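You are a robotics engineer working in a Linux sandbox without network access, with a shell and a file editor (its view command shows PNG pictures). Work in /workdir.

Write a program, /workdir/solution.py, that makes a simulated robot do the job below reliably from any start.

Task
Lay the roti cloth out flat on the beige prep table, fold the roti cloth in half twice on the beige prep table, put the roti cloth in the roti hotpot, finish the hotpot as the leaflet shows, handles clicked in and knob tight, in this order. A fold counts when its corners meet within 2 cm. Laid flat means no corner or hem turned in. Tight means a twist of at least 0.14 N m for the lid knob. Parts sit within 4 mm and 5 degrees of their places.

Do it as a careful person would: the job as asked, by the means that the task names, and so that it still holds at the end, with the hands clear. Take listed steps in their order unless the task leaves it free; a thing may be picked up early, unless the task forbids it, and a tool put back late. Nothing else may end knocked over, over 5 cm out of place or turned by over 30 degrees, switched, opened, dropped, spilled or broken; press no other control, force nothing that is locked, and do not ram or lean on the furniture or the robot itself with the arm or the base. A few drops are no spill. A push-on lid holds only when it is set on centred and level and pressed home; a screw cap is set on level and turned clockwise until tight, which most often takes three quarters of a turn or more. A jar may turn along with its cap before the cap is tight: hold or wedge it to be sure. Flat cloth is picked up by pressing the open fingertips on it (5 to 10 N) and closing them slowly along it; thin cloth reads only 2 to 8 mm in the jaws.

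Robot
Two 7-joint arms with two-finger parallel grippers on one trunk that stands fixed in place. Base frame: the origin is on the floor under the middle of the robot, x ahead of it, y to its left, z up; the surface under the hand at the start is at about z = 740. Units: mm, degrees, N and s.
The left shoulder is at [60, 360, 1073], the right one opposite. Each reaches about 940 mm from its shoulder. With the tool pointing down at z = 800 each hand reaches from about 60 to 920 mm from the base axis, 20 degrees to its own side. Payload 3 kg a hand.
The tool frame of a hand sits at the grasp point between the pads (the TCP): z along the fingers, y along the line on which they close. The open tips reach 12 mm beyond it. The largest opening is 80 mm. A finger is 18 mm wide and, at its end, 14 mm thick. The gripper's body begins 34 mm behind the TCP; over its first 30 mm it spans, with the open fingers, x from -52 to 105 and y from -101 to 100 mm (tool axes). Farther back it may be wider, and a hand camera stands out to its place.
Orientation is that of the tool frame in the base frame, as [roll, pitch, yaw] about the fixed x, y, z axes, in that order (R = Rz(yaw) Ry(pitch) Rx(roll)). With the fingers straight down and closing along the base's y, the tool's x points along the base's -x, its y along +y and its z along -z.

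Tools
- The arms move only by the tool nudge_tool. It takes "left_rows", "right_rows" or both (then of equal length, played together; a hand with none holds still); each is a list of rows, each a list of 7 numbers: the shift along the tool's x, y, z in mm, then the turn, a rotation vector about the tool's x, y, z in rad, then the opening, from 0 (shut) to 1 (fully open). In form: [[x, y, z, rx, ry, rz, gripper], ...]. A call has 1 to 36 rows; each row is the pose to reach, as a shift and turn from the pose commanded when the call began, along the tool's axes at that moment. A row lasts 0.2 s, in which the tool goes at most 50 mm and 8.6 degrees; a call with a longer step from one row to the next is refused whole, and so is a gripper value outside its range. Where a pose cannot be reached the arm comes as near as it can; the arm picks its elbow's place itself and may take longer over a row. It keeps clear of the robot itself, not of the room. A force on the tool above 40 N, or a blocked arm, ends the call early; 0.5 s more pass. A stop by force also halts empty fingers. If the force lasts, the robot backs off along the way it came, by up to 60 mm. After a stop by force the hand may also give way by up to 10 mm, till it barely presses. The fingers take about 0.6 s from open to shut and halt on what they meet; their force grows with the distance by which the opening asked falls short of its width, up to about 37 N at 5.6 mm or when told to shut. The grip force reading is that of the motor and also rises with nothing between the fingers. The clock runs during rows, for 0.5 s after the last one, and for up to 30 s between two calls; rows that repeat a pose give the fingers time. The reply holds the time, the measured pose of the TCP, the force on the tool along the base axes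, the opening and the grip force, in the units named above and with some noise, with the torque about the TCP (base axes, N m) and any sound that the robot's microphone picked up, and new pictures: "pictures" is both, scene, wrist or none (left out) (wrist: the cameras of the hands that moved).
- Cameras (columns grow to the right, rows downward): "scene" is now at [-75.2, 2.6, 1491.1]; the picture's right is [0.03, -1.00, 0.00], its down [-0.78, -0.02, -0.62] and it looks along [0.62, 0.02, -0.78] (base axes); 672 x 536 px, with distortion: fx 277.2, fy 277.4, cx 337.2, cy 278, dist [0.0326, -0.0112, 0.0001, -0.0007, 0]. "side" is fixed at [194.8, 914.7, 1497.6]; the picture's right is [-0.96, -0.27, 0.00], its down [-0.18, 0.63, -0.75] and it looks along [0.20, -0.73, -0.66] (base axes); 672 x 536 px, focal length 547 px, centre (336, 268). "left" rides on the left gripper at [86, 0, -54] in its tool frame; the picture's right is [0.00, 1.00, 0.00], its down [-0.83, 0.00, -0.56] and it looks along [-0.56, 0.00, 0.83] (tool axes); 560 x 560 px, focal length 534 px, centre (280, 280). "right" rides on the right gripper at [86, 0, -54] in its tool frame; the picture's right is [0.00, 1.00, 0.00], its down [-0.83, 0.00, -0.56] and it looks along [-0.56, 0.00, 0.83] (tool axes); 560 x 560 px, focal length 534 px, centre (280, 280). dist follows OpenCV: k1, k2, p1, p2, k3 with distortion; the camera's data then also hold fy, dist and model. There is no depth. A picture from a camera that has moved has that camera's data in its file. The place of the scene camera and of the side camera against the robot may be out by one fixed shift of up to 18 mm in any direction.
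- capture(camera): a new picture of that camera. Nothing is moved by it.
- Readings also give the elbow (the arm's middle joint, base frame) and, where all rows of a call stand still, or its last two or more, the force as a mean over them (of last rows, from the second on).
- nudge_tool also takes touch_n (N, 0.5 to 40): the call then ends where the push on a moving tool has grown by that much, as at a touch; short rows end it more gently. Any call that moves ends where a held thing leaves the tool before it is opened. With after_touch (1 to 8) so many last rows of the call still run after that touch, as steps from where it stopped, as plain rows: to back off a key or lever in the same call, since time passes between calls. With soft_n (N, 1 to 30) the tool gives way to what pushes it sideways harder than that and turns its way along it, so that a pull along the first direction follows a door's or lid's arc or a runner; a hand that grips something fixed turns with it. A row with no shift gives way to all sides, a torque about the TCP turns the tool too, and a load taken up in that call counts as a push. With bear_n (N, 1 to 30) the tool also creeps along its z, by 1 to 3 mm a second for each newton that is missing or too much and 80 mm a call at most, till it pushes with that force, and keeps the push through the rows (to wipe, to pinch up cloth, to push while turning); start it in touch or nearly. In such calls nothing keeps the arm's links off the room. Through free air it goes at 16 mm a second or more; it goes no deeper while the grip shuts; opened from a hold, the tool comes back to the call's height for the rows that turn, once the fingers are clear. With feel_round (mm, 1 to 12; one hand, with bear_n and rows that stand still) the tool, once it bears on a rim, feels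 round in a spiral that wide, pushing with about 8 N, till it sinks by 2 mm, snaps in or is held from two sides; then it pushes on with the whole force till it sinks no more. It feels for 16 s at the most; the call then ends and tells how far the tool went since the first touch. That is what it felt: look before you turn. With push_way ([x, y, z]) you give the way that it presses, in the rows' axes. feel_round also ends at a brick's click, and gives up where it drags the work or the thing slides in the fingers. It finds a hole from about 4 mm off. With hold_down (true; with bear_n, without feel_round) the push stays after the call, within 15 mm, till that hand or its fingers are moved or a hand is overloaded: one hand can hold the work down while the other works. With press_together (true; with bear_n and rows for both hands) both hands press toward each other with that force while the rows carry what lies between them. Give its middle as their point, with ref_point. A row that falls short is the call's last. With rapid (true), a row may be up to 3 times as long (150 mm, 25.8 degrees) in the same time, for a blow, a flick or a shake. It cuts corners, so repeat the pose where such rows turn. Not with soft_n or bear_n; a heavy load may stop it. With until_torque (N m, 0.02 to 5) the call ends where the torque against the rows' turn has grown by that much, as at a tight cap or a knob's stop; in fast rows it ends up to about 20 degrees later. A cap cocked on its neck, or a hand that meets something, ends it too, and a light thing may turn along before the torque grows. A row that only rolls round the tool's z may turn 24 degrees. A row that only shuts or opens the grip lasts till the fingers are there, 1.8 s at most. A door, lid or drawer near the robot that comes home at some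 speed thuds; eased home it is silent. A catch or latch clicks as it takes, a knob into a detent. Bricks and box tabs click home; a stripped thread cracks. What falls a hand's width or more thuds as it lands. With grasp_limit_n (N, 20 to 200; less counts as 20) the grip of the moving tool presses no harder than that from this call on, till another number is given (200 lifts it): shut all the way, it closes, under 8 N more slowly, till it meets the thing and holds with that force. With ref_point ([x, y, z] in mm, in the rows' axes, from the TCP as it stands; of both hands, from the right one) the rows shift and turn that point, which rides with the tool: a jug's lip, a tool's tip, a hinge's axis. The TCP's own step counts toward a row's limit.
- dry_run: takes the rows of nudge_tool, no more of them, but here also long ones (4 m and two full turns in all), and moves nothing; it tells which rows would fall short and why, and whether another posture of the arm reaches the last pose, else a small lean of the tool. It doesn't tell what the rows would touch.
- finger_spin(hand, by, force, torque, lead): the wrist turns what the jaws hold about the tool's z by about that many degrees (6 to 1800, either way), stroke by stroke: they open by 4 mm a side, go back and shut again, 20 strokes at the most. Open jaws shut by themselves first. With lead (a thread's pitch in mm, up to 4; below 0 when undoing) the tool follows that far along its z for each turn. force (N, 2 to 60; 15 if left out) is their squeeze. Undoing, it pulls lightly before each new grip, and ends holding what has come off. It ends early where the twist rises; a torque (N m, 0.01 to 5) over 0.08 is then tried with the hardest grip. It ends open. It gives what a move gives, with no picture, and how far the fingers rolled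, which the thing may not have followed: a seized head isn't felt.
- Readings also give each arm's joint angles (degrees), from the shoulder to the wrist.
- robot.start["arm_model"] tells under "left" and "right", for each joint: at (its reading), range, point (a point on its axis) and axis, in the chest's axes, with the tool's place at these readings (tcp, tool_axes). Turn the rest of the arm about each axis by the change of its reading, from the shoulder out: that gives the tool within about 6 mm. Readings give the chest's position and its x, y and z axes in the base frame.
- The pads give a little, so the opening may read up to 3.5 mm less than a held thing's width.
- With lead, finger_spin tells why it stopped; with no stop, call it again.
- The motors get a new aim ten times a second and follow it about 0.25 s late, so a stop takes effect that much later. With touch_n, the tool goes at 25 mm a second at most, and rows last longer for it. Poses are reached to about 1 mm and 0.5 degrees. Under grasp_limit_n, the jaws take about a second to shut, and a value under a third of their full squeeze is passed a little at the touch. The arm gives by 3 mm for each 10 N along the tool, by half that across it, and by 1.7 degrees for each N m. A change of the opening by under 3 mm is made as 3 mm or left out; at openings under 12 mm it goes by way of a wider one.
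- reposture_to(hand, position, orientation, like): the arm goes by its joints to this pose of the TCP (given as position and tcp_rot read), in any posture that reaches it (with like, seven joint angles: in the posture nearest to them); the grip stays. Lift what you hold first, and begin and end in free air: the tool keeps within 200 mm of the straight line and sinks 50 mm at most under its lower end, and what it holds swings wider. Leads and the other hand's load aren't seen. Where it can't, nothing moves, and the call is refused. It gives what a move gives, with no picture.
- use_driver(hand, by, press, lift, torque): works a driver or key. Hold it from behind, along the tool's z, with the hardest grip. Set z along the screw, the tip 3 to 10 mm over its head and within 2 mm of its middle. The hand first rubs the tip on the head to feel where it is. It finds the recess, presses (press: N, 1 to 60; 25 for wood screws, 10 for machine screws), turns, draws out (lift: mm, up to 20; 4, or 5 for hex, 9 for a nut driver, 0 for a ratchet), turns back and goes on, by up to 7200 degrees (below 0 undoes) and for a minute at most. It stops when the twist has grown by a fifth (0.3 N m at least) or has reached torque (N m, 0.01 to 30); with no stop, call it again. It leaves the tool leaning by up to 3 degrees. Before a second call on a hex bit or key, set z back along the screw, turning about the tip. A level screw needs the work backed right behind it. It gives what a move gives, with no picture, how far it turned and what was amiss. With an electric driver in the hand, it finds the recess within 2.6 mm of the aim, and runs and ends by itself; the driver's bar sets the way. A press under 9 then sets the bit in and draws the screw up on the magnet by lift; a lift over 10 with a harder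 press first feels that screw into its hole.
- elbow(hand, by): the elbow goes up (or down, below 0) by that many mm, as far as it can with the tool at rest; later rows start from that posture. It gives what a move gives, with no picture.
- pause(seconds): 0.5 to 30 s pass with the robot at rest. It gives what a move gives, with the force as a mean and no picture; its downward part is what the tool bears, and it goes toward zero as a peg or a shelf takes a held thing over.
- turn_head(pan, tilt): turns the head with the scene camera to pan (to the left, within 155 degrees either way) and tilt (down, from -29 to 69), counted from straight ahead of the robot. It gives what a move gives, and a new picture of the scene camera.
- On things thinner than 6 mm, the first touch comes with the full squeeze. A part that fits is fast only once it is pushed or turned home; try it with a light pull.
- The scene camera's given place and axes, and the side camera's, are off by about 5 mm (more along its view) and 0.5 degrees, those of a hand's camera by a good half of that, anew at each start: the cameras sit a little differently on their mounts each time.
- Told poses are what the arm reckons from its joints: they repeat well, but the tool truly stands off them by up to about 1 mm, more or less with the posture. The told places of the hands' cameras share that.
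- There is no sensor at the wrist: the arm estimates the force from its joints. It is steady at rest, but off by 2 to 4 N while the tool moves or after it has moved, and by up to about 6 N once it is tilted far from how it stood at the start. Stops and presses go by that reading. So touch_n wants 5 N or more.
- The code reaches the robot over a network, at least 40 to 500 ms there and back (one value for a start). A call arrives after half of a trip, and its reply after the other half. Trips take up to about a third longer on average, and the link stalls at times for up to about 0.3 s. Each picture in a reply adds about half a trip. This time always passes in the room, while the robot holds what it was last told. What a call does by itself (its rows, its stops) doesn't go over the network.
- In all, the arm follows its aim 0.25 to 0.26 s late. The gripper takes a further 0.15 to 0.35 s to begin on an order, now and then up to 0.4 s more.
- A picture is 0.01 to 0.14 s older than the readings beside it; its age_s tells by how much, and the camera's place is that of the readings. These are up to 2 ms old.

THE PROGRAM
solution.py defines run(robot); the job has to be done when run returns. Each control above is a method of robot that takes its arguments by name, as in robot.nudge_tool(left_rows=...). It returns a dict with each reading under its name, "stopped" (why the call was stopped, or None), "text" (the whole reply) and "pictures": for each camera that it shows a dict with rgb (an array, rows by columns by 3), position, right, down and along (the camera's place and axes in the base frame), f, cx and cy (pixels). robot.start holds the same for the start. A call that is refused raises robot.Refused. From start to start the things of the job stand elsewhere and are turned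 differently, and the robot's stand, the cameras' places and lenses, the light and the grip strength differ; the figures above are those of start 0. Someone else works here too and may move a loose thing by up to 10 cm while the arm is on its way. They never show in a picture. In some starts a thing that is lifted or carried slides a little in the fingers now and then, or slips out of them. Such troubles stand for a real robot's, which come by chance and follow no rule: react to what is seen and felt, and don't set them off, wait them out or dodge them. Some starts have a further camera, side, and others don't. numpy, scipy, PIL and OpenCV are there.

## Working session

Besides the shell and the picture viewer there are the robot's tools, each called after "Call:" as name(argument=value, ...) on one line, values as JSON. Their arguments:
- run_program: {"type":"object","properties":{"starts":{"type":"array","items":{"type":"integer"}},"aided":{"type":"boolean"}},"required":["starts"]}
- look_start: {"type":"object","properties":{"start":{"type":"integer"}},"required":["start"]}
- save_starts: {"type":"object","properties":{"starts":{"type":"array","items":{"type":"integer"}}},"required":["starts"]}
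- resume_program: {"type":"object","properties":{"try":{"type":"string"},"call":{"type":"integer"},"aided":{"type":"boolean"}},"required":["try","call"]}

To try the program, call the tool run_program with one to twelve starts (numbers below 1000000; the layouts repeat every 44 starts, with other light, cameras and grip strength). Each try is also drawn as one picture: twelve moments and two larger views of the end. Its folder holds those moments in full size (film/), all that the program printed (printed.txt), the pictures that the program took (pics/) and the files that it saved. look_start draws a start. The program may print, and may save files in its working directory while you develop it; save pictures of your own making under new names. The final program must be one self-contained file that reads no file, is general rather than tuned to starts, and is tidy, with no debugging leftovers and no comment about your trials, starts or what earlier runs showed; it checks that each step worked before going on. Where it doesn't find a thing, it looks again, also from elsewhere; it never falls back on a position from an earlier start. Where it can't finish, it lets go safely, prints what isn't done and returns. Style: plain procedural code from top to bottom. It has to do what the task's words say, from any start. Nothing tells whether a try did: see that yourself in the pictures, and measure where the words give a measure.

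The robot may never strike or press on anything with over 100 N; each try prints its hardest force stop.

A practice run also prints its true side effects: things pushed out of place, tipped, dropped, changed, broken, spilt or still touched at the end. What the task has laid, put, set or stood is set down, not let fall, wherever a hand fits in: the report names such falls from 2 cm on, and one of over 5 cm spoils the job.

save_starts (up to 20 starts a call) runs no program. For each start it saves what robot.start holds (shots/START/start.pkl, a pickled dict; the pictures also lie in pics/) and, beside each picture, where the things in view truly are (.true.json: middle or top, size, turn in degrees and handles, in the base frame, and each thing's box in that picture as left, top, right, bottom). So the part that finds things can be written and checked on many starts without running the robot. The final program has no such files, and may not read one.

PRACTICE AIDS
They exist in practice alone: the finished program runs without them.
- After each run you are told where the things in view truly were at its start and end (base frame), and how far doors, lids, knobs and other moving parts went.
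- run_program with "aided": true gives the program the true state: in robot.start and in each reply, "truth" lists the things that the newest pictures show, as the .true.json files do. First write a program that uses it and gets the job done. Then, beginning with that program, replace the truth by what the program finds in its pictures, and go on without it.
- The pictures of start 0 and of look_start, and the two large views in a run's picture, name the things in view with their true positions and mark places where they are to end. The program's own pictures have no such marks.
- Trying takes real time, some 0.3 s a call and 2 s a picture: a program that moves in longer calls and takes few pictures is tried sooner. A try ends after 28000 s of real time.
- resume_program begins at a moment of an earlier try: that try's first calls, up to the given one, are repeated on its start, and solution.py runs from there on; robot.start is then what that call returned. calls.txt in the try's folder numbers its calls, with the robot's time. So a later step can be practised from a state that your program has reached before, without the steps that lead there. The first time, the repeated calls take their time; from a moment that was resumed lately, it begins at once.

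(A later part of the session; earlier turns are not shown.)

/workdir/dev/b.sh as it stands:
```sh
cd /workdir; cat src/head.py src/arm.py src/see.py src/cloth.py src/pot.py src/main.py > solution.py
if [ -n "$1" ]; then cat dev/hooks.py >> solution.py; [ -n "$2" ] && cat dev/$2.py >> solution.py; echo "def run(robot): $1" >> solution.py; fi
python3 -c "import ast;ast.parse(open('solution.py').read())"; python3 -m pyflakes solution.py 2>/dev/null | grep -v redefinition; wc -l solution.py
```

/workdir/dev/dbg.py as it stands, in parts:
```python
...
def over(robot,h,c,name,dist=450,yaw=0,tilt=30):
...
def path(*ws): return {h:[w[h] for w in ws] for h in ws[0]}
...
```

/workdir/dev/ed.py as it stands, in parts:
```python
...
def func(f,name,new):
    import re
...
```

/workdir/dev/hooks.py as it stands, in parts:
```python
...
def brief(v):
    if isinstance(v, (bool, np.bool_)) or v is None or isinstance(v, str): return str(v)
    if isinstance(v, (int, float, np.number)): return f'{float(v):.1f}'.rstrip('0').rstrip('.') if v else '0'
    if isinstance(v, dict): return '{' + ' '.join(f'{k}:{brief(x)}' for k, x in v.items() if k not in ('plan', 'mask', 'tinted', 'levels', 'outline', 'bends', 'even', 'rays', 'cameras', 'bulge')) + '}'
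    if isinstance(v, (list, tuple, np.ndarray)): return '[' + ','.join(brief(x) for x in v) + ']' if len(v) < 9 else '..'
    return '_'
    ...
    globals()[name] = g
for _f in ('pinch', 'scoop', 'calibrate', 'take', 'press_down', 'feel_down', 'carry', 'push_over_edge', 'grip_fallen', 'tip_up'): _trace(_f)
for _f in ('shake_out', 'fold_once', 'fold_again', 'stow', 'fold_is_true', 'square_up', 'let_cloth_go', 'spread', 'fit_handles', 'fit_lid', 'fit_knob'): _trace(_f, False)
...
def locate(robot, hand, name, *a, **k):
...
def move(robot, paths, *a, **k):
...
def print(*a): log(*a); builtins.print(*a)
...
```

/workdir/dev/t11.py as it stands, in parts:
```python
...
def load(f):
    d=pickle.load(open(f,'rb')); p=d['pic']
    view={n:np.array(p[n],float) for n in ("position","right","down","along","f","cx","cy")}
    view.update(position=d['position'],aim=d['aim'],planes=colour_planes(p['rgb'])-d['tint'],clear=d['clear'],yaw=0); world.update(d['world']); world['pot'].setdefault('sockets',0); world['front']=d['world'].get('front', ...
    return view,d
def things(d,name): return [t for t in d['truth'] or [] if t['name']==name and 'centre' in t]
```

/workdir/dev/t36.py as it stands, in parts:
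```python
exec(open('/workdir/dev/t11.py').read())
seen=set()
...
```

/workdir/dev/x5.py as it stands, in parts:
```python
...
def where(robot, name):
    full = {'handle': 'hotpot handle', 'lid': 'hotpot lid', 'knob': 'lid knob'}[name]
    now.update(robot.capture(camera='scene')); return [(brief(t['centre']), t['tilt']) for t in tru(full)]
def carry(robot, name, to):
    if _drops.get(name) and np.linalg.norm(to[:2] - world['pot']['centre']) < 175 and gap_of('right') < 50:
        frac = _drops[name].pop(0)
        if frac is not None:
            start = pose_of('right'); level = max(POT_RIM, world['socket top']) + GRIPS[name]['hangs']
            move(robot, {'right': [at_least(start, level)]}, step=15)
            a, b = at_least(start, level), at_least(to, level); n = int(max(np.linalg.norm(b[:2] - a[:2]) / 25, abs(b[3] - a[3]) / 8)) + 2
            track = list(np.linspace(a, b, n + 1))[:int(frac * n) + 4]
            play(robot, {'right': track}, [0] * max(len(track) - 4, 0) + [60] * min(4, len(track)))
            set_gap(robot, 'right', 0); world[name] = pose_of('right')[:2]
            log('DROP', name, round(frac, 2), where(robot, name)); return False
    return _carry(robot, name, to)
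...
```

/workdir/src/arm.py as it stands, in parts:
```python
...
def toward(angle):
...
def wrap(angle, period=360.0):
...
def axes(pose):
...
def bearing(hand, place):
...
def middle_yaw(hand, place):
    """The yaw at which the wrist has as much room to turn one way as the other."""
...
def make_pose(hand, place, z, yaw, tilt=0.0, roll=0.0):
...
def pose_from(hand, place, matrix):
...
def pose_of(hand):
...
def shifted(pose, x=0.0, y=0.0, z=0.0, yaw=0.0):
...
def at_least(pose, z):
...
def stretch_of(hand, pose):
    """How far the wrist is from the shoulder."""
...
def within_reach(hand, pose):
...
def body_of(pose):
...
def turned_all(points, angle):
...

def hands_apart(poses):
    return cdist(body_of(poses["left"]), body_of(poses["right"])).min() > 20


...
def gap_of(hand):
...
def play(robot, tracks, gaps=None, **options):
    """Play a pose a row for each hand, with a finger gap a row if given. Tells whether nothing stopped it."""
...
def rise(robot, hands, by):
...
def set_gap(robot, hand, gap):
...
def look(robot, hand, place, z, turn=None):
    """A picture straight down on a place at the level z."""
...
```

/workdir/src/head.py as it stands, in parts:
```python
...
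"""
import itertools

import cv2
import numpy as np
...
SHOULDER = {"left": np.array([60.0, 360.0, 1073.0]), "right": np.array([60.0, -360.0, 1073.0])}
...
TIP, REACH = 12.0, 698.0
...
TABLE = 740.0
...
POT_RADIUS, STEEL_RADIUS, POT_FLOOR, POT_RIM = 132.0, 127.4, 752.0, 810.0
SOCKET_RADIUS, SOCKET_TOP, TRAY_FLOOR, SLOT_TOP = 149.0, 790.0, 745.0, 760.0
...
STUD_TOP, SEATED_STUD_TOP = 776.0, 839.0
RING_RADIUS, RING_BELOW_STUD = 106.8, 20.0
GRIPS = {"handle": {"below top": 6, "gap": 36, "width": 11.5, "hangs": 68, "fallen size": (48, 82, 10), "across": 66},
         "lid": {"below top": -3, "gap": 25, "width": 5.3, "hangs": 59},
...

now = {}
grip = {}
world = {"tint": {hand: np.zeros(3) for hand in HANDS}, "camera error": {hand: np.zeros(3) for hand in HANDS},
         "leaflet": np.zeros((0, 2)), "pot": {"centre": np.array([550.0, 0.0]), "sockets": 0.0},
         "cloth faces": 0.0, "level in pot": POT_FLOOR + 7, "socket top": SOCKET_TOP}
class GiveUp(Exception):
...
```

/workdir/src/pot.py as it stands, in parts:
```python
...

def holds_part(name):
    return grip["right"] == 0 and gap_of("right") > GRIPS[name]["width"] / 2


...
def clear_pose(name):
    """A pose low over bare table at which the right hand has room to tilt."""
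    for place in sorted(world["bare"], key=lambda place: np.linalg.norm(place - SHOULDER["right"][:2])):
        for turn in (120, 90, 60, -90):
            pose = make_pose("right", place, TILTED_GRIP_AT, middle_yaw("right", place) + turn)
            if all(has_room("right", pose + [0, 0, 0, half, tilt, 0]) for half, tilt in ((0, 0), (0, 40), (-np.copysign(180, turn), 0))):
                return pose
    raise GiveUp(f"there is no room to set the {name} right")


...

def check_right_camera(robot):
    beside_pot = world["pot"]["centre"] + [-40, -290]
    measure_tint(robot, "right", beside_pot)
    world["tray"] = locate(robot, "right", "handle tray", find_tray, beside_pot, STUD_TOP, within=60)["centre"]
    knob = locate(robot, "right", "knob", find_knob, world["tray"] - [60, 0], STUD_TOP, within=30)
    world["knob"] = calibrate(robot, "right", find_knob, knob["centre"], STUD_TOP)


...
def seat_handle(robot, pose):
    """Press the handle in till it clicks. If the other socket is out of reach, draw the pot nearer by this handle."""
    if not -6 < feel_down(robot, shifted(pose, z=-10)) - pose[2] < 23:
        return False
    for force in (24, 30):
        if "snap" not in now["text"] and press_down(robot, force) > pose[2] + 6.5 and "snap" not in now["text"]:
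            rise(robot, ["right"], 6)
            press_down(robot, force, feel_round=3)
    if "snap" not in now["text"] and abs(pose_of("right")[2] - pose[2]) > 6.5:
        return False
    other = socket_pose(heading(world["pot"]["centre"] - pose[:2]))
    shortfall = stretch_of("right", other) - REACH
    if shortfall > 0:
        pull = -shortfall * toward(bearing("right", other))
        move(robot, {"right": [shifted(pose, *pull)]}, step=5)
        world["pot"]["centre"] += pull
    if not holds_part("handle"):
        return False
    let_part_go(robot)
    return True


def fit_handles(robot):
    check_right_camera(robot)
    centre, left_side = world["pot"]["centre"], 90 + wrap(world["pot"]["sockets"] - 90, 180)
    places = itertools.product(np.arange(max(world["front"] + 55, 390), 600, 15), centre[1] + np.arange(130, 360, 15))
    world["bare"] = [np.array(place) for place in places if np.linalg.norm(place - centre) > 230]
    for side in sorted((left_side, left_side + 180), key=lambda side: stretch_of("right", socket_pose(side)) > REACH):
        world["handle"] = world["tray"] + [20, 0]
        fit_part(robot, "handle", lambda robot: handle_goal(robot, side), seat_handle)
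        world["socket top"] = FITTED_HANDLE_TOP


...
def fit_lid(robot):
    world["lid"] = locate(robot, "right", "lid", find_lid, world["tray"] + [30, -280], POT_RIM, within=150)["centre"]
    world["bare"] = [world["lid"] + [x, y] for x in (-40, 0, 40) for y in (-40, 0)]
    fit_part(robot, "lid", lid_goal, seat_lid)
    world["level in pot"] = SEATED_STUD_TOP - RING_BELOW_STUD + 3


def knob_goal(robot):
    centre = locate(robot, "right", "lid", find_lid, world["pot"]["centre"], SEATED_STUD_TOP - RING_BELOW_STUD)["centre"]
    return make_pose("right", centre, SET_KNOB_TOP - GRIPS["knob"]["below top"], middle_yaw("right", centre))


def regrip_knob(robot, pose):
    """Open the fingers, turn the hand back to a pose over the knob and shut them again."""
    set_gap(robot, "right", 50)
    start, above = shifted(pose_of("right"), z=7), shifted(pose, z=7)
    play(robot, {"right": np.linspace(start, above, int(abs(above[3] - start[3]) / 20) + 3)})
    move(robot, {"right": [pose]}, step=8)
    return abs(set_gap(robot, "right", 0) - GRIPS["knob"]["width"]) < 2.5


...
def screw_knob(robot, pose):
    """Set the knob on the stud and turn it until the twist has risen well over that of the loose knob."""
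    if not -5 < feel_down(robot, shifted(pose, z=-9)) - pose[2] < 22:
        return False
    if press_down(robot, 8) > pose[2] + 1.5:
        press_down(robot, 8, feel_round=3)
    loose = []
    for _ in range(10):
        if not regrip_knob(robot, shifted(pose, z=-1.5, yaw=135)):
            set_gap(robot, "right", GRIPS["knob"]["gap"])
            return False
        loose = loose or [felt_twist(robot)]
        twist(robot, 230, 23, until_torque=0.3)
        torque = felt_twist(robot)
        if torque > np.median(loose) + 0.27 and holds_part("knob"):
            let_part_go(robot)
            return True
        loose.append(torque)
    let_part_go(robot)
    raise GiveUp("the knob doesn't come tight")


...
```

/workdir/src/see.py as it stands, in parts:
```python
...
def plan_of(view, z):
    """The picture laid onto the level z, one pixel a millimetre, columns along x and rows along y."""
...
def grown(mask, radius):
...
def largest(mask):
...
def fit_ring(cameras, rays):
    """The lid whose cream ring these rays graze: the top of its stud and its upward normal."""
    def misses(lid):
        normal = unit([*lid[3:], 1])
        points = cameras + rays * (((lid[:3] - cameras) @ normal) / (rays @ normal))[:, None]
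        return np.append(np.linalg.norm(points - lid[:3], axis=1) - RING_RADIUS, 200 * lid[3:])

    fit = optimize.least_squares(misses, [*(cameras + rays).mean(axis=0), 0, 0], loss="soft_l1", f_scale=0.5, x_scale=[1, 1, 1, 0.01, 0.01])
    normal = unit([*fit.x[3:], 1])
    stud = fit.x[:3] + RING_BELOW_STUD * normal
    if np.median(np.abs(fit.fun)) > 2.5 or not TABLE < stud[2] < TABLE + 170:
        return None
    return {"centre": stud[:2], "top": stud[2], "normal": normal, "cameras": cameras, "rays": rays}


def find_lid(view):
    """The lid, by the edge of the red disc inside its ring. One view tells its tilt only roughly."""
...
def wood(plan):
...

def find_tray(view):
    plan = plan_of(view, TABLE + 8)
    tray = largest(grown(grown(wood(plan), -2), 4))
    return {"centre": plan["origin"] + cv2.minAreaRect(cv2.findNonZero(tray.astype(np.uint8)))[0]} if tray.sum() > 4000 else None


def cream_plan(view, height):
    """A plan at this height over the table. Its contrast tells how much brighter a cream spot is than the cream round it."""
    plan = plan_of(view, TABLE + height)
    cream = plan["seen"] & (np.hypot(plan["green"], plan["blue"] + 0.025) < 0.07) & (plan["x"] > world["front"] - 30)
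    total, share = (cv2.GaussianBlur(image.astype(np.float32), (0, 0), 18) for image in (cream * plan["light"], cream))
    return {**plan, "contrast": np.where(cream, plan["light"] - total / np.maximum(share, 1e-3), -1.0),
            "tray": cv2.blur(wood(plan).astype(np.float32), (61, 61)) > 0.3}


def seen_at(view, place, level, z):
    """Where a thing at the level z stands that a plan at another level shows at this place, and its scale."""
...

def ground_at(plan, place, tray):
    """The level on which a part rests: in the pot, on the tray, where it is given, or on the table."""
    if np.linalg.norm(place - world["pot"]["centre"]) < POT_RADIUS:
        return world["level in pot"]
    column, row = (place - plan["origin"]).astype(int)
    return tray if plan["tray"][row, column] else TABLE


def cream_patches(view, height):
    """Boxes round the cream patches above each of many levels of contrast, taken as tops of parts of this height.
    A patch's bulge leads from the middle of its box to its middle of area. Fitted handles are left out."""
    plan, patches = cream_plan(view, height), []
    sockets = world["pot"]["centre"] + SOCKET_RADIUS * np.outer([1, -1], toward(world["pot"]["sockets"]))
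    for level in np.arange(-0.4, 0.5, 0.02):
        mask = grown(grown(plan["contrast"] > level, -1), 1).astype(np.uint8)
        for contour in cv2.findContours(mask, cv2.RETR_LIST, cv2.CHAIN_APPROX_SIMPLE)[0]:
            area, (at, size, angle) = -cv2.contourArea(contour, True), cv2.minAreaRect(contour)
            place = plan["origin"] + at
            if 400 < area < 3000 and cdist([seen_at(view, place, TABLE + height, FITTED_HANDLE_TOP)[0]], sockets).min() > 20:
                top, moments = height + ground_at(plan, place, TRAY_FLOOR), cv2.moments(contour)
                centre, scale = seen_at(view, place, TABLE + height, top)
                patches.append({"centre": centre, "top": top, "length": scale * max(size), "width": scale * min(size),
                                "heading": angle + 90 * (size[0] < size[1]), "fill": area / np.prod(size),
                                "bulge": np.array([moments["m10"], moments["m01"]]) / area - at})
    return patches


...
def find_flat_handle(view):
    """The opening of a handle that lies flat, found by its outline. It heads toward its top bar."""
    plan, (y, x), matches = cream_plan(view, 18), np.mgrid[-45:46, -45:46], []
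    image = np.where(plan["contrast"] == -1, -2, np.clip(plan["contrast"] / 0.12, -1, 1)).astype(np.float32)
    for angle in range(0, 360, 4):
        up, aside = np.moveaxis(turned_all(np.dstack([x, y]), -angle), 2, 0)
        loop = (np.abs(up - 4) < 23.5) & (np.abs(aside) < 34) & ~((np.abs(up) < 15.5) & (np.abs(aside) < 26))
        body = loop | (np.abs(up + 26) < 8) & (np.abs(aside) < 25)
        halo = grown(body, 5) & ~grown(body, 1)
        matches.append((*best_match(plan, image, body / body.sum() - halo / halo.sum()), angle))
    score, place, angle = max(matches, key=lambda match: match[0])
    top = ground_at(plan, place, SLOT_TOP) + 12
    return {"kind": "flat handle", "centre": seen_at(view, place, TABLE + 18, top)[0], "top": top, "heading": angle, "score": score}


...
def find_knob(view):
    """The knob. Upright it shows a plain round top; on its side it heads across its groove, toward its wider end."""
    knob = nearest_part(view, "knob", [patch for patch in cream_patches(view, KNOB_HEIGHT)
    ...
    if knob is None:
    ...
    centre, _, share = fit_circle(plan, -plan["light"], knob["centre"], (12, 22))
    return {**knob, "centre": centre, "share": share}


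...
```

```bash
cd /workdir && cp -r src old/src_092mid && cat dev/t36.py; python3 - <<'E'
import sys; sys.path.insert(0,'/workdir/dev'); from ed import *
# ---- constants
s=open('/workdir/src/head.py').read()
a=s.index('GRIPS = {'); b=s.index('now = {}')
s=s[:a]+'''HANGS = {"handle": 68, "lid": 59, "knob": 46}
ANY_TURN = (0, 30, -30, 60, -60, 90)
LEANS = ((0, 0), (15, 0), (-15, 0), (30, 0), (-28, 0), (0, 15), (0, -15))

# A grasp: depths of the TCP under the part's top, finger gap before and after, gaps that tell of a hold,
# yaws counted from the part's heading, and the TCP's distance aside from the part's middle.
Grasp = namedtuple("Grasp", "depths before after holds turns aside", defaults=((0,), 0))
GRASPS = {"handle": [Grasp((6,), 36, 0, (8, 20))],
          "lid": [Grasp((-3,), 25, 0, (2.8, 9), ANY_TURN)],
          "knob": [Grasp((5.5,), 54, 0, (27, 38), ANY_TURN)],
          "askew handle": [Grasp((6, 20, 32), 44, 0, (8, 20))],
          "flat handle": [Grasp((0, 20), 0, 40, (16, 34), (0, 12, -12)), Grasp((-1,), 46, 0, (5, 24), (90, 0, 180, 55, 125, -90), 30)],
          "fallen knob": [Grasp((0, 8), 62, 0, (26, 38), ANY_TURN)]}
TILTED_GRASPS = {"flat handle": Grasp((0,), 80, 0, (63, 69), aside=12), "fallen knob": Grasp((0,), 56, 0, (27, 38))}
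TRUE_WIDTH = {"handle": 11.5, "lid": 5.3, "knob": 35.0}

'''+s[b:]
s=s.replace("import itertools\n","import itertools\nfrom collections import namedtuple\n")
open('/workdir/src/head.py','w').write(s)

# ---- arm
func('arm','has_room','''
def has_room(hand, pose, gap=80):
    """Whether the arm reaches the pose with its hand clear of the table, the pot and the leaflet."""
    fingers = pose[:3] + np.array([[0, y * (gap / 2 + 5), TIP] for y in (-1, -0.5, 0, 0.5, 1)]) @ axes(pose).T
    body = body_of(pose)
    points = np.vstack([body, fingers])
    radial, lateral = np.abs(turned_all(points[:, :2] - world["pot"]["centre"], -world["pot"]["sockets"])).T
    in_wall = (np.abs(np.hypot(radial, lateral) - POT_RADIUS + 2) < 16) & (points[:, 2] < POT_RIM + 8)
    in_socket = (np.abs(radial - SOCKET_RADIUS) < 26) & (lateral < 48) & (points[:, 2] < world["socket top"] + 8)
    past_foot = points[:, None, 0] - 0.55 * (points[:, None, 2] - TABLE) - world["leaflet"][:, 0]
    in_leaflet = (past_foot > -14) & (np.abs(points[:, None, 1] - world["leaflet"][:, 1]) < 25)
    return within_reach(hand, pose) and body[:, 2].min() > TABLE + 8 and not (in_wall.any() or in_socket.any() or in_leaflet.any())
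''')
func('arm','hands_apart','')

# ---- see
sub('see','''    return {"centre": stud[:2], "top": stud[2], "normal": normal, "cameras": cameras, "rays": rays}''',
 '''    return {"kind": "lid", "centre": stud[:2], "top": stud[2], "heading": 0.0, "normal": normal, "cameras": cameras, "rays": rays}''')
func('see','find_tray','''
def find_tray(view):
    plan = plan_of(view, TABLE + 8)
    tray = largest(grown(grown(wood(plan), -2), 4))
    if tray.sum() < 4000:
        return None
    outline = cv2.boxPoints(cv2.minAreaRect(cv2.findNonZero(tray.astype(np.uint8)))) + plan["origin"].astype(np.float32)
    return {"centre": outline.mean(axis=0), "outline": outline}
''')
sub('see','''    return {**plan, "contrast": np.where(cream, plan["light"] - total / np.maximum(share, 1e-3), -1.0),
            "tray": cv2.blur(wood(plan).astype(np.float32), (61, 61)) > 0.3}''','''    return {**plan, "contrast": np.where(cream, plan["light"] - total / np.maximum(share, 1e-3), -1.0)}''')
func('see','ground_at','''
def ground_at(place, tray_level):
    """The level on which a part rests: in the pot, on the tray or on the table."""
    if np.linalg.norm(place - world["pot"]["centre"]) < POT_RADIUS:
        return world["level in pot"]
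    return tray_level if cv2.pointPolygonTest(world["tray"]["outline"], tuple(map(float, place)), False) > 0 else TABLE
''')
sub('see','ground_at(plan, place, TRAY_FLOOR)','ground_at(place, TRAY_FLOOR)')
sub('see','''    top = ground_at(plan, place, SLOT_TOP) + 12
    return {"kind": "flat handle", "centre": seen_at(view, place, TABLE + 18, top)[0], "top": top, "heading": angle, "score": score}''',
'''    top = ground_at(place, SLOT_TOP) + 12
    part = {"kind": "flat handle", "centre": seen_at(view, place, TABLE + 18, top)[0], "top": top, "heading": angle}
    return part if score > 1.35 else None''')
sub('see','''    return {**knob, "centre": centre, "share": share}''','''    return {**knob, "centre": centre if share > 0.6 else knob["centre"], "heading": 0.0}''')
func('see','wood','')
sub('see','''    tray = largest(grown(grown(wood(plan), -2), 4))''','''    tray = largest(grown(grown(plan["seen"] & (plan["green"] < -0.08) & (plan["blue"] < -0.17), -2), 4))''')

# ---- pot
s=open('/workdir/src/pot.py').read()
a=s.index('def holds_part'); b=s.index('def check_right_camera')
s=s[:a]+'''def holds_part():
    """Whether something keeps the right hand's fingers from the gap that they were told."""
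    return abs(gap_of("right") - grip["right"]) > 2.6


def feel_down(robot, pose):
    """Lower the right hand toward a pose till it touches something, and give the height at which it ends."""
    move(robot, {"right": [pose]}, step=8, touch_n=9)
    return pose_of("right")[2]


def press_down(robot, force, **options):
    """Press what the right hand holds straight down, and give the height at which the hand ends."""
    pose = pose_of("right")
    play(robot, {"right": [pose] * 10}, bear_n=force, push_way=(-axes(pose)[2]).tolist(), **options)
    return pose_of("right")[2]


def let_part_go(robot):
    if holds_part():
        set_gap(robot, "right", np.clip(gap_of("right") + np.copysign(22, gap_of("right") - grip["right"]), 0, 80))
    rise(robot, ["right"], 70)


def wrist_yaw(place, yaw):
    """Of the two yaws that give the same grip, the one that leaves the right wrist more room."""
    middle = middle_yaw("right", place)
    return middle + wrap(yaw - middle, 180)


def carry(robot, name, to):
    """Lift the held part clear of the things and take it to above a pose. Tells whether it got there in the fingers."""
    start, level = pose_of("right"), max(POT_RIM, world["socket top"]) + HANGS[name]
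    lifted = at_least(shifted(start, z=45), level + min(2 * np.hypot(*start[4:]), 35))
    arrived = move(robot, {"right": [lifted]}, step=15) and move(robot, {"right": [at_least(to, level)]}, step=25)
    set_gap(robot, "right", grip["right"])
    world[name] = pose_of("right")[:2]
    return arrived and holds_part()


def set_down(robot, name, pose):
    """Take the held part to a pose and lower it till it rests there."""
    if holds_part() and carry(robot, name, pose) and move(robot, {"right": [shifted(pose, z=25)]}, step=20):
        feel_down(robot, shifted(pose, z=-45))


def locate_part(robot, name):
    """Find a part. The lid is seen from a second place as well, which tells how it is tilted."""
    if name != "lid":
        return locate(robot, "right", name, find_handle if name == "handle" else find_knob, world[name], STUD_TOP)
    first = locate(robot, "right", name, find_lid, world[name], POT_RIM, within=30)
    second = find_lid(look(robot, "right", first["centre"] + 100 * toward(bearing("right", first["centre"]) + 90), POT_RIM))
    return second and fit_ring(*(np.vstack([first[key], second[key]]) for key in ("cameras", "rays"))) or first


def grasp_choices(part):
    """The poses, grasps and leans in which the right hand has room to grip a part from above, the squarest first."""
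    slant = Rotation.align_vectors([part.get("normal", [0, 0, 1])], [[0, 0, 1]])[0].as_matrix()
    choices = []
    for lean, grasp in itertools.product(LEANS, GRASPS[part["kind"]]):
        for turn, half in itertools.product(grasp.turns, (0, 180)):
            place, yaw = part["centre"] + grasp.aside * toward(part["heading"] + turn - 90), part["heading"] + turn
            tcp = np.append(place, part["top"]) - grasp.depths[0] * slant[:, 2]
            pose = pose_from("right", tcp, slant @ axes([0, 0, 0, wrist_yaw(place, yaw) + half, *lean]))
            if has_room("right", pose, grasp.before) and within_reach("right", at_least(pose, 880)):
                choices.append((pose, grasp, lean))
    return choices


def close_on(robot, pose, grasp):
    """Come down on a pose and grip, at one depth after the other. Tells whether the fingers hold what they should."""
    if move(robot, {"right": [at_least(shifted(pose, z=50), 890), shifted(pose, z=45)]}, gap=grasp.before):
        for depth in grasp.depths:
            if grip["right"] != grasp.before:
                set_gap(robot, "right", grasp.before)
            feel_down(robot, shifted(pose, z=grasp.depths[0] - depth))
            if grasp.holds[0] < set_gap(robot, "right", grasp.after) < grasp.holds[1]:
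                return True
    return False


def tilted_pose(part):
    """The pose that grips a part that lies on its side, with the hand tilted toward its top."""
    place = part["centre"] + TILTED_GRASPS[part["kind"]].aside * toward(part["heading"])
    return make_pose("right", place, TABLE + 16, part["heading"], 45)


def lies_ready(part):
    """Whether a part lies on its side on bare table, where the hand has room to tilt."""
    return part["kind"] in TILTED_GRASPS and cdist([part["centre"]], world["bare"]).min() < 40 and has_room("right", tilted_pose(part))


def lay_clear(robot, name, part, lean):
    """Lay the held part on bare table, headed so that the hand can tilt toward its top. A handle that is askew is laid over."""
    held = pose_of("right")
    for place, turn in itertools.product(world["bare"], (120, 90, 60, -90)):
        heads = middle_yaw("right", place) + turn
        pose = make_pose("right", place, max(held[2], 790), held[3] + heads - part["heading"], lean[0],
                         30 if part["kind"] == "askew handle" else lean[1])
        tilted = [make_pose("right", place + 30 * toward(way), TABLE + 16, heads, 45) for way in range(0, 360, 60)]
        if all(has_room("right", each) for each in [pose] + tilted):
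            return set_down(robot, name, pose)


def take(robot, name):
    """Find a part and grip it with the right hand. Gives the pose in which it was gripped. A part that can't be gripped
    truly where it lies is first laid on bare table. There a fallen handle is taken with a tilted hand, a fallen knob is stood up."""
    misses = 0
    for _ in range(12):
        part = locate_part(robot, name)
        world[name], choices = part["centre"], grasp_choices(part)
        if lies_ready(part):
            pose = tilted_pose(part)
            if close_on(robot, pose, TILTED_GRASPS[part["kind"]]):
                if name == "handle":
                    return pose_of("right")
                move(robot, {"right": [shifted(pose, z=16), make_pose("right", pose, TABLE + 34, pose[3], -27)]}, step=8)
                feel_down(robot, shifted(pose_of("right"), z=-15))
        elif choices:
            pose, grasp, lean = choices[misses // 2 % len(choices)]
            if not close_on(robot, pose, grasp):
                misses += 1
            elif part["kind"] == name and not any(lean) and pose_of("right")[2] < pose[2] + 3 and abs(gap_of("right") - TRUE_WIDTH[name]) < 2.5:
                return pose_of("right")
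            else:
                misses = 0
                lay_clear(robot, name, part, lean)
        let_part_go(robot)
    raise GiveUp(f"the {name} can't be gripped")


def fit_part(robot, name, goal, seat):
    """Take a part to its goal and seat it. If it slips out or doesn't go in, find it anew and try again."""
    for _ in range(6):
        pose = goal(robot)
        home = take(robot, name)
        if home[4] > 40:
            yaw = wrist_yaw(pose, pose[3] + 90)
            pose = make_pose("right", pose[:2] - 9.5 * toward(yaw), pose[2] - 9, yaw, -45)
        if carry(robot, name, pose) and seat(robot, pose):
            return
        set_down(robot, name, home)
        let_part_go(robot)
    raise GiveUp(f"the {name} doesn't go in")


'''+s[b:]
s=s.replace('holds_part("handle")','holds_part()').replace('holds_part("knob")','holds_part()')
s=s.replace('world["tray"] = locate(robot, "right", "handle tray", find_tray, beside_pot, STUD_TOP, within=60)["centre"]','world["tray"] = locate(robot, "right", "handle tray", find_tray, beside_pot, STUD_TOP, within=60)')
s=s.replace('world["tray"] - [60, 0]','world["tray"]["centre"] - [60, 0]').replace('world["tray"] + [20, 0]','world["tray"]["centre"] + [20, 0]').replace('world["tray"] + [30, -280]','world["tray"]["centre"] + [30, -280]')
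s=s.replace('GRIPS["knob"]["below top"]','GRASPS["knob"][0].depths[0]').replace('GRIPS["knob"]["width"]','TRUE_WIDTH["knob"]').replace('GRIPS["knob"]["gap"]','54')
s=s.replace('''    world["bare"] = [np.array(place) for place in places if np.linalg.norm(place - centre) > 230]''','''    world["bare"] = sorted((np.array(place) for place in places if np.linalg.norm(place - centre) > 230),
                           key=lambda place: np.linalg.norm(place - SHOULDER["right"][:2]))''')
open('/workdir/src/pot.py','w').write(s)
E
grep -n "hands_apart\|GRIPS" src/*.py; sh dev/b.sh
```

```text
exec(open('/workdir/dev/t11.py').read())
seen=set()
for run in sorted(glob.glob('/workdir/runs/0[789]*'),reverse=True):
    s=int(run.split('start')[1])%44
    fs=sorted(glob.glob(run+'/*.pkl'))
    if s in seen or not fs: continue
    d=pickle.load(open(fs[-1],'rb')); w=d['world']
    if 'front' not in w: continue
    seen.add(s); world.update(w); centre=world['pot']['centre']; world['socket top']=844
    places = itertools.product(np.arange(max(world["front"] + 55, 390), 600, 15), centre[1] + np.arange(130, 360, 15))
    world["bare"] = [np.array(place) for place in places if np.linalg.norm(place - centre) > 230]
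    try: p=clear_pose('handle'); r=(p[[0,1,3]].round(),round(stretch_of('right',p)))
    except GiveUp: r=None
    print(s,round(w['front']),centre.round(),round(world['pot']['sockets']),r)
1390 solution.py
```

```bash
cd /workdir && sed -i "s/GRIPS\[name\]\['hangs'\]/HANGS[name]/; s/and gap_of('right') < 50:/and gap_of('right') < 50 and grip['right'] == 0 and abs(to[2] - 845) < 15/" dev/x5.py && sed -i "s/and abs(to\[2\] - 845) < 15/and abs(to[2] - 845) < 15:/" dev/x5.py && cat dev/x4.py dev/x5.py > dev/x6.py && sed -i "s/'grip_fallen', 'tip_up'/'close_on', 'lay_clear'/; s/'rays', 'cameras', 'bulge')/'rays', 'cameras', 'bulge', 'normal')/" dev/hooks.py && cat > dev/t38.py <<'E'
exec(open('/workdir/dev/t11.py').read())
seen=set()
def first():
    for place, turn in itertools.product(world["bare"], (120, 90, 60, -90)):
        heads = middle_yaw("right", place) + turn
        ps=[make_pose("right", place, 790, heads+h) for h in (0,180)]
        tilted = [make_pose("right", place + 30 * toward(way), TABLE + 16, heads, 45) for way in range(0, 360, 60)]
        if all(has_room("right", each) for each in ps + tilted): return place.round(),turn,round(stretch_of('right',ps[0]))
for run in sorted(glob.glob('/workdir/runs/0[789]*'),reverse=True):
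    s=int(run.split('start')[1])%44
    fs=sorted(glob.glob(run+'/*.pkl'))
    if s in seen or not fs: continue
    d=pickle.load(open(fs[-1],'rb')); w=d['world']
    if 'front' not in w: continue
    seen.add(s); world.update(w); centre=world['pot']['centre']; world['socket top']=844
    places = itertools.product(np.arange(max(world["front"] + 55, 390), 600, 15), centre[1] + np.arange(130, 360, 15))
    world["bare"] = sorted((np.array(place) for place in places if np.linalg.norm(place - centre) > 230),key=lambda place: np.linalg.norm(place - SHOULDER["right"][:2]))
    r=first()
    import json
    try:
        T=json.load(open(glob.glob(f'/workdir/shots/{s}/pics/*scene.true.json')[0])); T=T['things'] if isinstance(T,dict) else T
        lid=np.array([t for t in T if t['name']=='hotpot lid'][0]['centre'][:2]); world['bare']=[lid + [x, y] for x in (-40, 0, 40) for y in (-40, 0)]; r2=first()
    except Exception as e: r2=repr(e)[:50]
    print(s,round(w['front']),centre.round(),round(world['pot']['sockets']),r,'|',r2)
E
python3 dev/t38.py; sed -n 1,12p dev/x5.py
```

```text
9 244 [431.  -5.] 144 (array([390., 260.]), 60, 619) | (array([ 449., -681.]), 120, 423)
7 344 [546. -12.] 88 (array([399., 178.]), 60, 553) | (array([ 565., -613.]), 120, 483)
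5 245 [470. -31.] 124 (array([390., 249.]), 60, 609) | (array([ 419., -683.]), 120, 402)
2 245 [ 497. -137.] 105 (array([390.,  98.]), 60, 482) | (array([ 387., -754.]), 120, 431)
1 347 [ 571. -146.] 178 (array([402.,  14.]), 60, 425) | (array([ 573., -725.]), 120, 547)
3 396 [610. -32.] 170 (array([451., 143.]), 60, 554) | (array([ 645., -687.]), 120, 587)
35 298 [ 548. -132.] 167 (array([390.,  43.]), 60, 439) | (array([ 539., -776.]), 120, 552)
34 245 [488.  64.] 42 (array([390., 284.]), 60, 640) | (array([ 463., -561.]), 120, 370)
33 396 [ 629. -113.] 137 (array([451.,  92.]), 90, 515) | (array([ 620., -716.]), 120, 581)
32 398 [669. -51.] 4 (array([453.,  79.]), 90, 507) | (array([ 545., -668.]), 120, 492)
31 247 [ 487. -101.] 98 (array([390., 134.]), 60, 512) | (array([ 455., -722.]), 120, 454)
30 297 [453.  -6.] 154 (array([390., 244.]), 60, 605) | (array([ 420., -635.]), 120, 373)
28 296 [501.  -5.] 104 (array([390., 230.]), 60, 593) | (array([ 415., -582.]), 120, 339)
27 296 [541. -95.] 11 (array([390.,  80.]), 60, 468) | (array([ 445., -667.]), 120, 411)
18 245 [476.  45.] 42 (array([390., 280.]), 60, 636) | (array([ 430., -579.]), 120, 350)
0 244 [485. -89.] 78 (array([390., 146.]), 60, 521) | (array([ 448., -692.]), 120, 429)
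10 296 [541. -55.] 171 (array([390., 135.]), 60, 512) | (array([ 446., -664.]), 120, 410)
23 297 [548. -54.] 18 (array([390., 121.]), 60, 501) | (array([ 523., -655.]), 120, 467)
20 397 [620. -56.] 22 (array([452., 104.]), 90, 525) | (array([ 525., -686.]), 120, 486)
26 346 [540. -89.] 174 (array([401., 101.]), 60, 491) | (array([ 488., -671.]), 120, 448)
25 243 [475. -56.] 147 (array([390., 194.]), 60, 562) | (array([ 492., -677.]), 120, 454)
21 245 [466. -29.] 30 (array([390., 206.]), 60, 572) | (array([ 493., -646.]), 120, 438)
15 245 [ 485. -134.] 168 (array([390.,  86.]), 60, 473) | (array([ 352., -717.]), 120, 381)
14 297 [ 532. -105.] 42 (array([390.,  85.]), 60, 472) | (array([ 490., -690.]), 120, 460)
8 246 [472.   9.] 82 (array([390., 244.]), 60, 605) | (array([ 477., -630.]), 120, 416)
24 348 [589. -92.] 58 (array([403.,  53.]), 90, 455) | (array([ 563., -730.]), 120, 542)
22 396 [ 630. -158.] 173 (array([451., -13.]), 60, 442) | (array([ 518., -709.]), 120, 494)
19 245 [436. -57.] 176 (array([390., 193.]), 60, 562) | (array([ 417., -681.]), 120, 399)
17 246 [ 491. -148.] 97 (array([390.,  87.]), 60, 474) | (array([ 414., -767.]), 120, 458)
12 296 [532. -67.] 155 (array([390., 123.]), 60, 503) | (array([ 511., -684.]), 120, 473)
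6 246 [485.  68.] 10 (array([390., 288.]), 60, 644) | (array([ 360., -575.]), 60, 291)
16 395 [615.  20.] 56 (array([450., 180.]), 60, 583) | (array([ 585., -634.]), 120, 510)
13 346 [526.   4.] 114 (array([401., 239.]), 60, 606) | (array([ 530., -675.]), 120, 484)
4 247 [ 457. -101.] 2 (array([390., 134.]), 60, 512) | (array([ 433., -732.]), 120, 445)
29 296 [ 569. -172.] 176 (array([390., -27.]), 60, 388) | (array([ 461., -754.]), 120, 480)
11 397 [612. -68.] 8 (array([452., 107.]), 90, 527) | (array([ 627., -651.]), 120, 555)
import random
_carry = carry; _drops = {}
def where(robot, name):
    full = {'handle': 'hotpot handle', 'lid': 'hotpot lid', 'knob': 'lid knob'}[name]
    now.update(robot.capture(camera='scene')); return [(brief(t['centre']), t['tilt']) for t in tru(full)]
def carry(robot, name, to):
    if _drops.get(name) and np.linalg.norm(to[:2] - world['pot']['centre']) < 175 and gap_of('right') < 50 and grip['right'] == 0 and abs(to[2] - 845) < 15:
        frac = _drops[name].pop(0)
        if frac is not None:
            start = pose_of('right'); level = max(POT_RIM, world['socket top']) + HANGS[name]
            move(robot, {'right': [at_least(start, level)]}, step=15)
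            a, b = at_least(start, level), at_least(to, level); n = int(max(np.linalg.norm(b[:2] - a[:2]) / 25, abs(b[3] - a[3]) / 8)) + 2
```

```bash
cd /workdir && python3 - <<'E'
import sys; sys.path.insert(0,'/workdir/dev'); from ed import *
sub('pot','for x in (-40, 0, 40) for y in (-40, 0)]','for x in (0, -40, 40) for y in (0, -40)]')
sub('/workdir/dev/t11.py',"    return view,d","""    if not isinstance(world.get('tray'),dict) or 'tray' not in d['world']:
        c=np.array(d['world'].get('tray',world['pot']['centre']+[-40,-290])); world['tray']={'centre':c,'outline':(c+np.array([[-95,-55],[95,-55],[95,55],[-95,55]])).astype(np.float32)}
    return view,d""")
E
python3 - <<'E'
exec(open('/workdir/dev/t11.py').read())
for f in sorted(glob.glob('/workdir/runs/089_*/*.pkl')):
    d=pickle.load(open(f,'rb'))
    if np.any(d['world']['tint']['right']) and 'tray' not in d['world']:
        v,d=load(f); r=find_tray(v); t=[t for t in d['truth'] if 'tray' in t['name']]
        print(f[14:],r and (r['outline']-r['centre']).round().tolist(), r and r['centre'].dtype, t and (t[0]['size'],t[0]['yaw']))
E
python3 dev/t13.py 'runs/089_start[12]*/*.pkl' 2>&1 | tail -40
```

```text
089_start0/035_locate.pkl [[-102.0, -47.0], [91.0, -66.0], [102.0, 47.0], [-91.0, 66.0]] float32 ([110.0, 190.0, 21.0], -96.0)
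089_start18/034_locate.pkl [[-95.0, 56.0], [-95.0, -56.0], [96.0, -56.0], [96.0, 56.0]] float32 ([110.0, 190.0, 21.0], -89.0)
089_start27/041_locate.pkl [[-103.0, -47.0], [92.0, -66.0], [103.0, 47.0], [-92.0, 66.0]] float32 ([110.0, 190.0, 21.0], -96.0)
089_start28/039_locate.pkl [[-105.0, 37.0], [-84.0, -74.0], [105.0, -37.0], [84.0, 74.0]] float32 ([110.0, 190.0, 21.0], -79.0)
089_start30/033_locate.pkl [[-104.0, -45.0], [90.0, -69.0], [104.0, 45.0], [-90.0, 69.0]] float32 ([110.0, 190.0, 21.0], -97.0)
089_start31/029_locate.pkl [[-105.0, -42.0], [88.0, -71.0], [105.0, 42.0], [-88.0, 71.0]] float32 ([110.0, 190.0, 21.0], -99.0)
089_start32/032_locate.pkl [[-104.0, 45.0], [-90.0, -68.0], [104.0, -45.0], [90.0, 68.0]] float32 ([110.0, 190.0, 21.0], -83.0)
089_start33/034_locate.pkl [[-99.0, 54.0], [-96.0, -60.0], [99.0, -54.0], [96.0, 60.0]] float32 ([110.0, 190.0, 21.0], -88.0)
089_start34/080_locate.pkl [[-98.0, 56.0], [-97.0, -59.0], [98.0, -56.0], [97.0, 59.0]] float32 ([110.0, 190.0, 21.0], -89.0)
089_start35/030_locate.pkl [[-99.0, -53.0], [94.0, -60.0], [99.0, 53.0], [-94.0, 60.0]] float32 ([110.0, 190.0, 21.0], -92.0)
MISS h 089_start18:033 [(29, 809.0), (36, 809.0)]
MISS k 089_start18:033 [(76, 773.0)]
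FALSE h 089_start18:049 [ 270. -154.] [365.0, -53.0, 813.0]
FALSE k 089_start27:017 [560. 220.] [431.0, -347.0, 758.0]
FALSE k 089_start27:038 [708.  -4.] [431.0, -347.0, 758.0]
MISS h 089_start27:040 [(37, 809.0), (51, 809.0)]
MISS k 089_start27:040 [(77, 773.0)]
MISS h 089_start28:038 [(22, 809.0), (55, 809.0)]
MISS k 089_start28:038 [(63, 773.0)]
h 7 mean [-0.34 -0.01 -2.   -0.09] sd [0.75 0.21 0.   0.58] max [1.4 0.4 2.  1. ]
k 3 mean [-0.49  0.11  1.    0.  ] sd [0.39 0.24 0.   0.  ] max [0.8 0.4 1.  0. ]
l 9 mean [-0.64 -0.1  -0.01  0.  ] sd [0.52 0.24 0.93 0.  ] max [1.7 0.7 1.8 0. ]
```

```bash
cd /workdir && sh dev/b.sh "dev(robot, drops)" x6
```

```text
1509 solution.py
```

Call:
run_program(starts=[49,53,45,46,51], aided=true)

```text
start 49: the program crashed; ended at 234 s after 106 calls; force stops 0; side effects: none; picture: runs/093_start49/film.png
truly, at the start (base frame, mm): roti cloth middle [552.0, 181.0, 753.0], its own corners [[446.0, 172.0, 741.0], [514.0, 250.0, 741.0], [675.0, 265.0, 741.0], [617.0, 69.0, 741.0]], 39% lying open; beige prep table top [645.0, -130.0, 740.0], turned -90.0 degrees; roti hotpot top [472.0, -30.0, 752.0], turned -146.0 degrees; roti hotpot middle [472.0, -30.0, 775.0], turned -146.0 degrees; hotpot lid middle [459.0, -643.0, 758.0], turned -175.0 degrees; lid knob middle [399.0, -344.0, 758.0], turned -97.0 degrees; hotpot handle middle [446.0, -349.0, 778.0], turned -97.0 degrees; hotpot handle middle [510.0, -356.0, 778.0], turned -97.0 degrees; handle tray middle [458.0, -350.0, 750.0], turned -97.0 degrees; hotpot leaflet middle [804.0, 44.0, 873.0], turned -90.0 degrees
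truly, at the end (base frame, mm): roti cloth middle [471.0, 428.0, 746.0], its own corners [[396.0, 337.0, 741.0], [385.0, 456.0, 741.0], [560.0, 592.0, 741.0], [598.0, 323.0, 742.0]], 66% lying open; beige prep table top [645.0, -130.0, 740.0], turned -90.0 degrees; roti hotpot top [471.0, -30.0, 752.0], turned -147.0 degrees; roti hotpot middle [471.0, -30.0, 775.0], turned -147.0 degrees; hotpot lid middle [459.0, -643.0, 758.0], turned -175.0 degrees; lid knob middle [399.0, -344.0, 758.0], turned -97.0 degrees; hotpot handle middle [552.0, -156.0, 813.0], turned 33.0 degrees; hotpot handle middle [390.0, 95.0, 813.0], turned -147.0 degrees; handle tray middle [458.0, -350.0, 750.0], turned -97.0 degrees
Traceback (most recent call last):
  File "solution.py", line 1509, in run
    def run(robot): dev(robot, drops)
                    ~~~^^^^^^^^^^^^^^
  File "solution.py", line 1464, in dev
    body(robot)
    ~~~~^^^^^^^
  File "solution.py", line 1507, in drops
    for step in (fit_handles, fit_lid, fit_knob): step(robot)
                                                  ~~~~^^^^^^^
  File "solution.py", line 1410, in g
    try: r = f(*a, **k)
             ~^^^^^^^^^
  File "solution.py", line 1299, in fit_lid
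    fit_part(robot, "lid", lid_goal, seat_lid)
    ~~~~~~~~^^^^^^^^^^^^^^^^^^^^^^^^^^^^^^^^^^
  File "solution.py", line 1218, in fit_part
    if carry(robot, name, pose) and seat(robot, pose):
       ~~~~~^^^^^^^^^^^^^^^^^^^
  File "solution.py", line 1492, in carry
    play(robot, {'right': track}, [0] * max(len(track) - 4, 0) + [60] * min(4, len(track)))
    ~~~~^^^^^^^^^^^^^^^^^^^^^^^^^^^^^^^^^^^^^^^^^^^^^^^^^^^^^^^^^^^^^^^^^^^^^^^^^^^^^^^^^^^
  File "solution.py", line 193, in play
    now.update(robot.nudge_tool(**rows, **options))
               ~~~~~~~~~~~~~~~~^^^^^^^^^^^^^^^^^^^
  File "solution.py", line 1450, in call
    r = getattr(s.r, name)(**k); s.n += 1
Refused: row 1 steps farther than a row can; nothing moved

start 53: the program ran to its end; ended at 298 s after 128 calls; force stops 0; side effects: none; picture: runs/093_start53/film.png
truly, at the start (base frame, mm): roti cloth middle [487.0, 201.0, 756.0], its own corners [[405.0, 233.0, 741.0], [507.0, 265.0, 741.0], [633.0, 204.0, 741.0], [472.0, 124.0, 740.0]], 31% lying open; beige prep table top [645.0, -80.0, 740.0], turned -90.0 degrees; roti hotpot top [432.0, -3.0, 752.0], turned -126.0 degrees; roti hotpot middle [432.0, -3.0, 775.0], turned -126.0 degrees; hotpot lid middle [488.0, -641.0, 758.0], turned -47.0 degrees; lid knob middle [396.0, -289.0, 758.0], turned -86.0 degrees; hotpot handle middle [444.0, -286.0, 778.0], turned -86.0 degrees; hotpot handle middle [508.0, -281.0, 778.0], turned -86.0 degrees; handle tray middle [456.0, -285.0, 750.0], turned -86.0 degrees; hotpot leaflet middle [755.0, 54.0, 873.0], turned -90.0 degrees
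truly, at the end (base frame, mm): roti cloth middle [460.0, 576.0, 750.0], its own corners [[384.0, 543.0, 741.0], [474.0, 666.0, 741.0], [607.0, 597.0, 741.0], [522.0, 452.0, 741.0]], 45% lying open; beige prep table top [645.0, -80.0, 740.0], turned -90.0 degrees; roti hotpot middle [431.0, -4.0, 775.0], turned -126.0 degrees; hotpot lid middle [488.0, -641.0, 758.0], turned -47.0 degrees; lid knob middle [396.0, -289.0, 758.0], turned -86.0 degrees; hotpot handle middle [393.0, 262.0, 747.0], turned 79.0 degrees; hotpot handle middle [311.0, 84.0, 813.0], turned -126.0 degrees
GiveUp the handle can't be gripped

start 45: the program ran to its end; ended at 553 s after 249 calls; force stops 1, the hardest at 40 N; side effects: none; picture: runs/093_start45/film.png
truly, at the start (base frame, mm): roti cloth middle [619.0, 146.0, 754.0], its own corners [[537.0, 171.0, 741.0], [633.0, 204.0, 741.0], [769.0, 177.0, 741.0], [629.0, 72.0, 742.0]], 34% lying open; beige prep table top [745.0, -180.0, 740.0], turned -90.0 degrees; roti hotpot top [572.0, -146.0, 752.0], turned -91.0 degrees; roti hotpot middle [572.0, -146.0, 775.0], turned -91.0 degrees; hotpot lid middle [613.0, -685.0, 758.0], turned 37.0 degrees; lid knob middle [446.0, -397.0, 758.0], turned -90.0 degrees; hotpot handle middle [494.0, -397.0, 778.0], turned -90.0 degrees; hotpot handle middle [558.0, -397.0, 778.0], turned -90.0 degrees; handle tray middle [506.0, -397.0, 750.0], turned -90.0 degrees
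truly, at the end (base frame, mm): roti cloth middle [565.0, 527.0, 753.0], its own corners [[496.0, 462.0, 741.0], [574.0, 593.0, 741.0], [706.0, 605.0, 741.0], [580.0, 508.0, 742.0]], 30% lying open; roti hotpot top [572.0, -147.0, 752.0], turned -92.0 degrees; roti hotpot middle [572.0, -147.0, 775.0], turned -92.0 degrees; hotpot lid middle [574.0, -147.0, 821.0], turned 141.0 degrees; lid knob middle [574.0, -147.0, 845.0], turned 124.0 degrees; hotpot handle middle [424.0, -142.0, 813.0], turned -92.0 degrees; hotpot handle middle [721.0, -151.0, 813.0], turned 88.0 degrees; handle tray middle [506.0, -397.0, 750.0], turned -90.0 degrees

start 46: the program ran to its end; ended at 306 s after 125 calls; force stops 0; side effects: none; picture: runs/093_start46/film.png
truly, at the start (base frame, mm): roti cloth middle [456.0, 64.0, 763.0], its own corners [[363.0, 93.0, 741.0], [482.0, 95.0, 741.0], [580.0, 89.0, 741.0], [436.0, -8.0, 798.0]], 29% lying open; beige prep table top [645.0, -180.0, 740.0], turned -90.0 degrees; roti hotpot top [498.0, -133.0, 752.0], turned -164.0 degrees; roti hotpot middle [498.0, -133.0, 775.0], turned -164.0 degrees; hotpot lid middle [427.0, -714.0, 758.0], turned 55.0 degrees; lid knob middle [385.0, -400.0, 758.0], turned -90.0 degrees; hotpot handle middle [433.0, -400.0, 778.0], turned -90.0 degrees; hotpot handle middle [497.0, -400.0, 778.0], turned -90.0 degrees; handle tray middle [445.0, -400.0, 750.0], turned -90.0 degrees
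truly, at the end (base frame, mm): roti cloth middle [559.0, 430.0, 748.0], its own corners [[461.0, 497.0, 741.0], [609.0, 492.0, 741.0], [676.0, 337.0, 741.0], [511.0, 343.0, 741.0]], 39% lying open; beige prep table top [645.0, -180.0, 740.0], turned -90.0 degrees; roti hotpot top [500.0, -132.0, 752.0], turned -165.0 degrees; roti hotpot middle [500.0, -132.0, 775.0], turned -165.0 degrees; hotpot lid middle [427.0, -714.0, 758.0], turned 55.0 degrees; lid knob middle [385.0, -400.0, 758.0], turned -90.0 degrees; hotpot handle middle [454.0, -50.0, 783.0], turned -154.0 degrees; hotpot handle middle [497.0, -400.0, 778.0], turned -90.0 degrees; hotpot leaflet middle [811.0, -6.0, 873.0], turned -87.0 degrees; handle tray middle [445.0, -400.0, 750.0], turned -90.0 degrees
GiveUp the handle can't be gripped

start 51: the program ran to its end; ended at 226 s after 103 calls; force stops 0; side effects: none; picture: runs/093_start51/film.png
truly, at the start (base frame, mm): roti cloth middle [613.0, 219.0, 751.0], its own corners [[511.0, 190.0, 741.0], [590.0, 274.0, 741.0], [706.0, 339.0, 741.0], [706.0, 157.0, 741.0]], 36% lying open; beige prep table top [745.0, -80.0, 740.0], turned -90.0 degrees; roti hotpot top [547.0, -14.0, 752.0], turned -6.0 degrees; roti hotpot middle [547.0, -14.0, 775.0], turned -6.0 degrees; hotpot lid middle [605.0, -573.0, 758.0], turned 43.0 degrees; lid knob middle [469.0, -280.0, 758.0], turned -89.0 degrees; hotpot handle middle [517.0, -279.0, 778.0], turned -89.0 degrees; hotpot handle middle [581.0, -278.0, 778.0], turned -89.0 degrees; handle tray middle [529.0, -279.0, 750.0], turned -89.0 degrees; hotpot leaflet middle [853.0, 91.0, 873.0], turned -98.0 degrees
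truly, at the end (base frame, mm): roti cloth middle [561.0, 508.0, 748.0], its own corners [[471.0, 427.0, 741.0], [501.0, 560.0, 741.0], [628.0, 663.0, 741.0], [677.0, 486.0, 742.0]], 46% lying open; beige prep table top [745.0, -80.0, 740.0], turned -90.0 degrees; roti hotpot top [547.0, -12.0, 752.0], turned -6.0 degrees; roti hotpot middle [547.0, -12.0, 775.0], turned -6.0 degrees; hotpot lid middle [605.0, -573.0, 758.0], turned 43.0 degrees; lid knob middle [469.0, -280.0, 758.0], turned -89.0 degrees; hotpot handle middle [468.0, -187.0, 747.0], turned -22.0 degrees; hotpot handle middle [563.0, 136.0, 813.0], turned -5.0 degrees; handle tray middle [529.0, -279.0, 750.0], turned -89.0 degrees
GiveUp the handle can't be gripped
```

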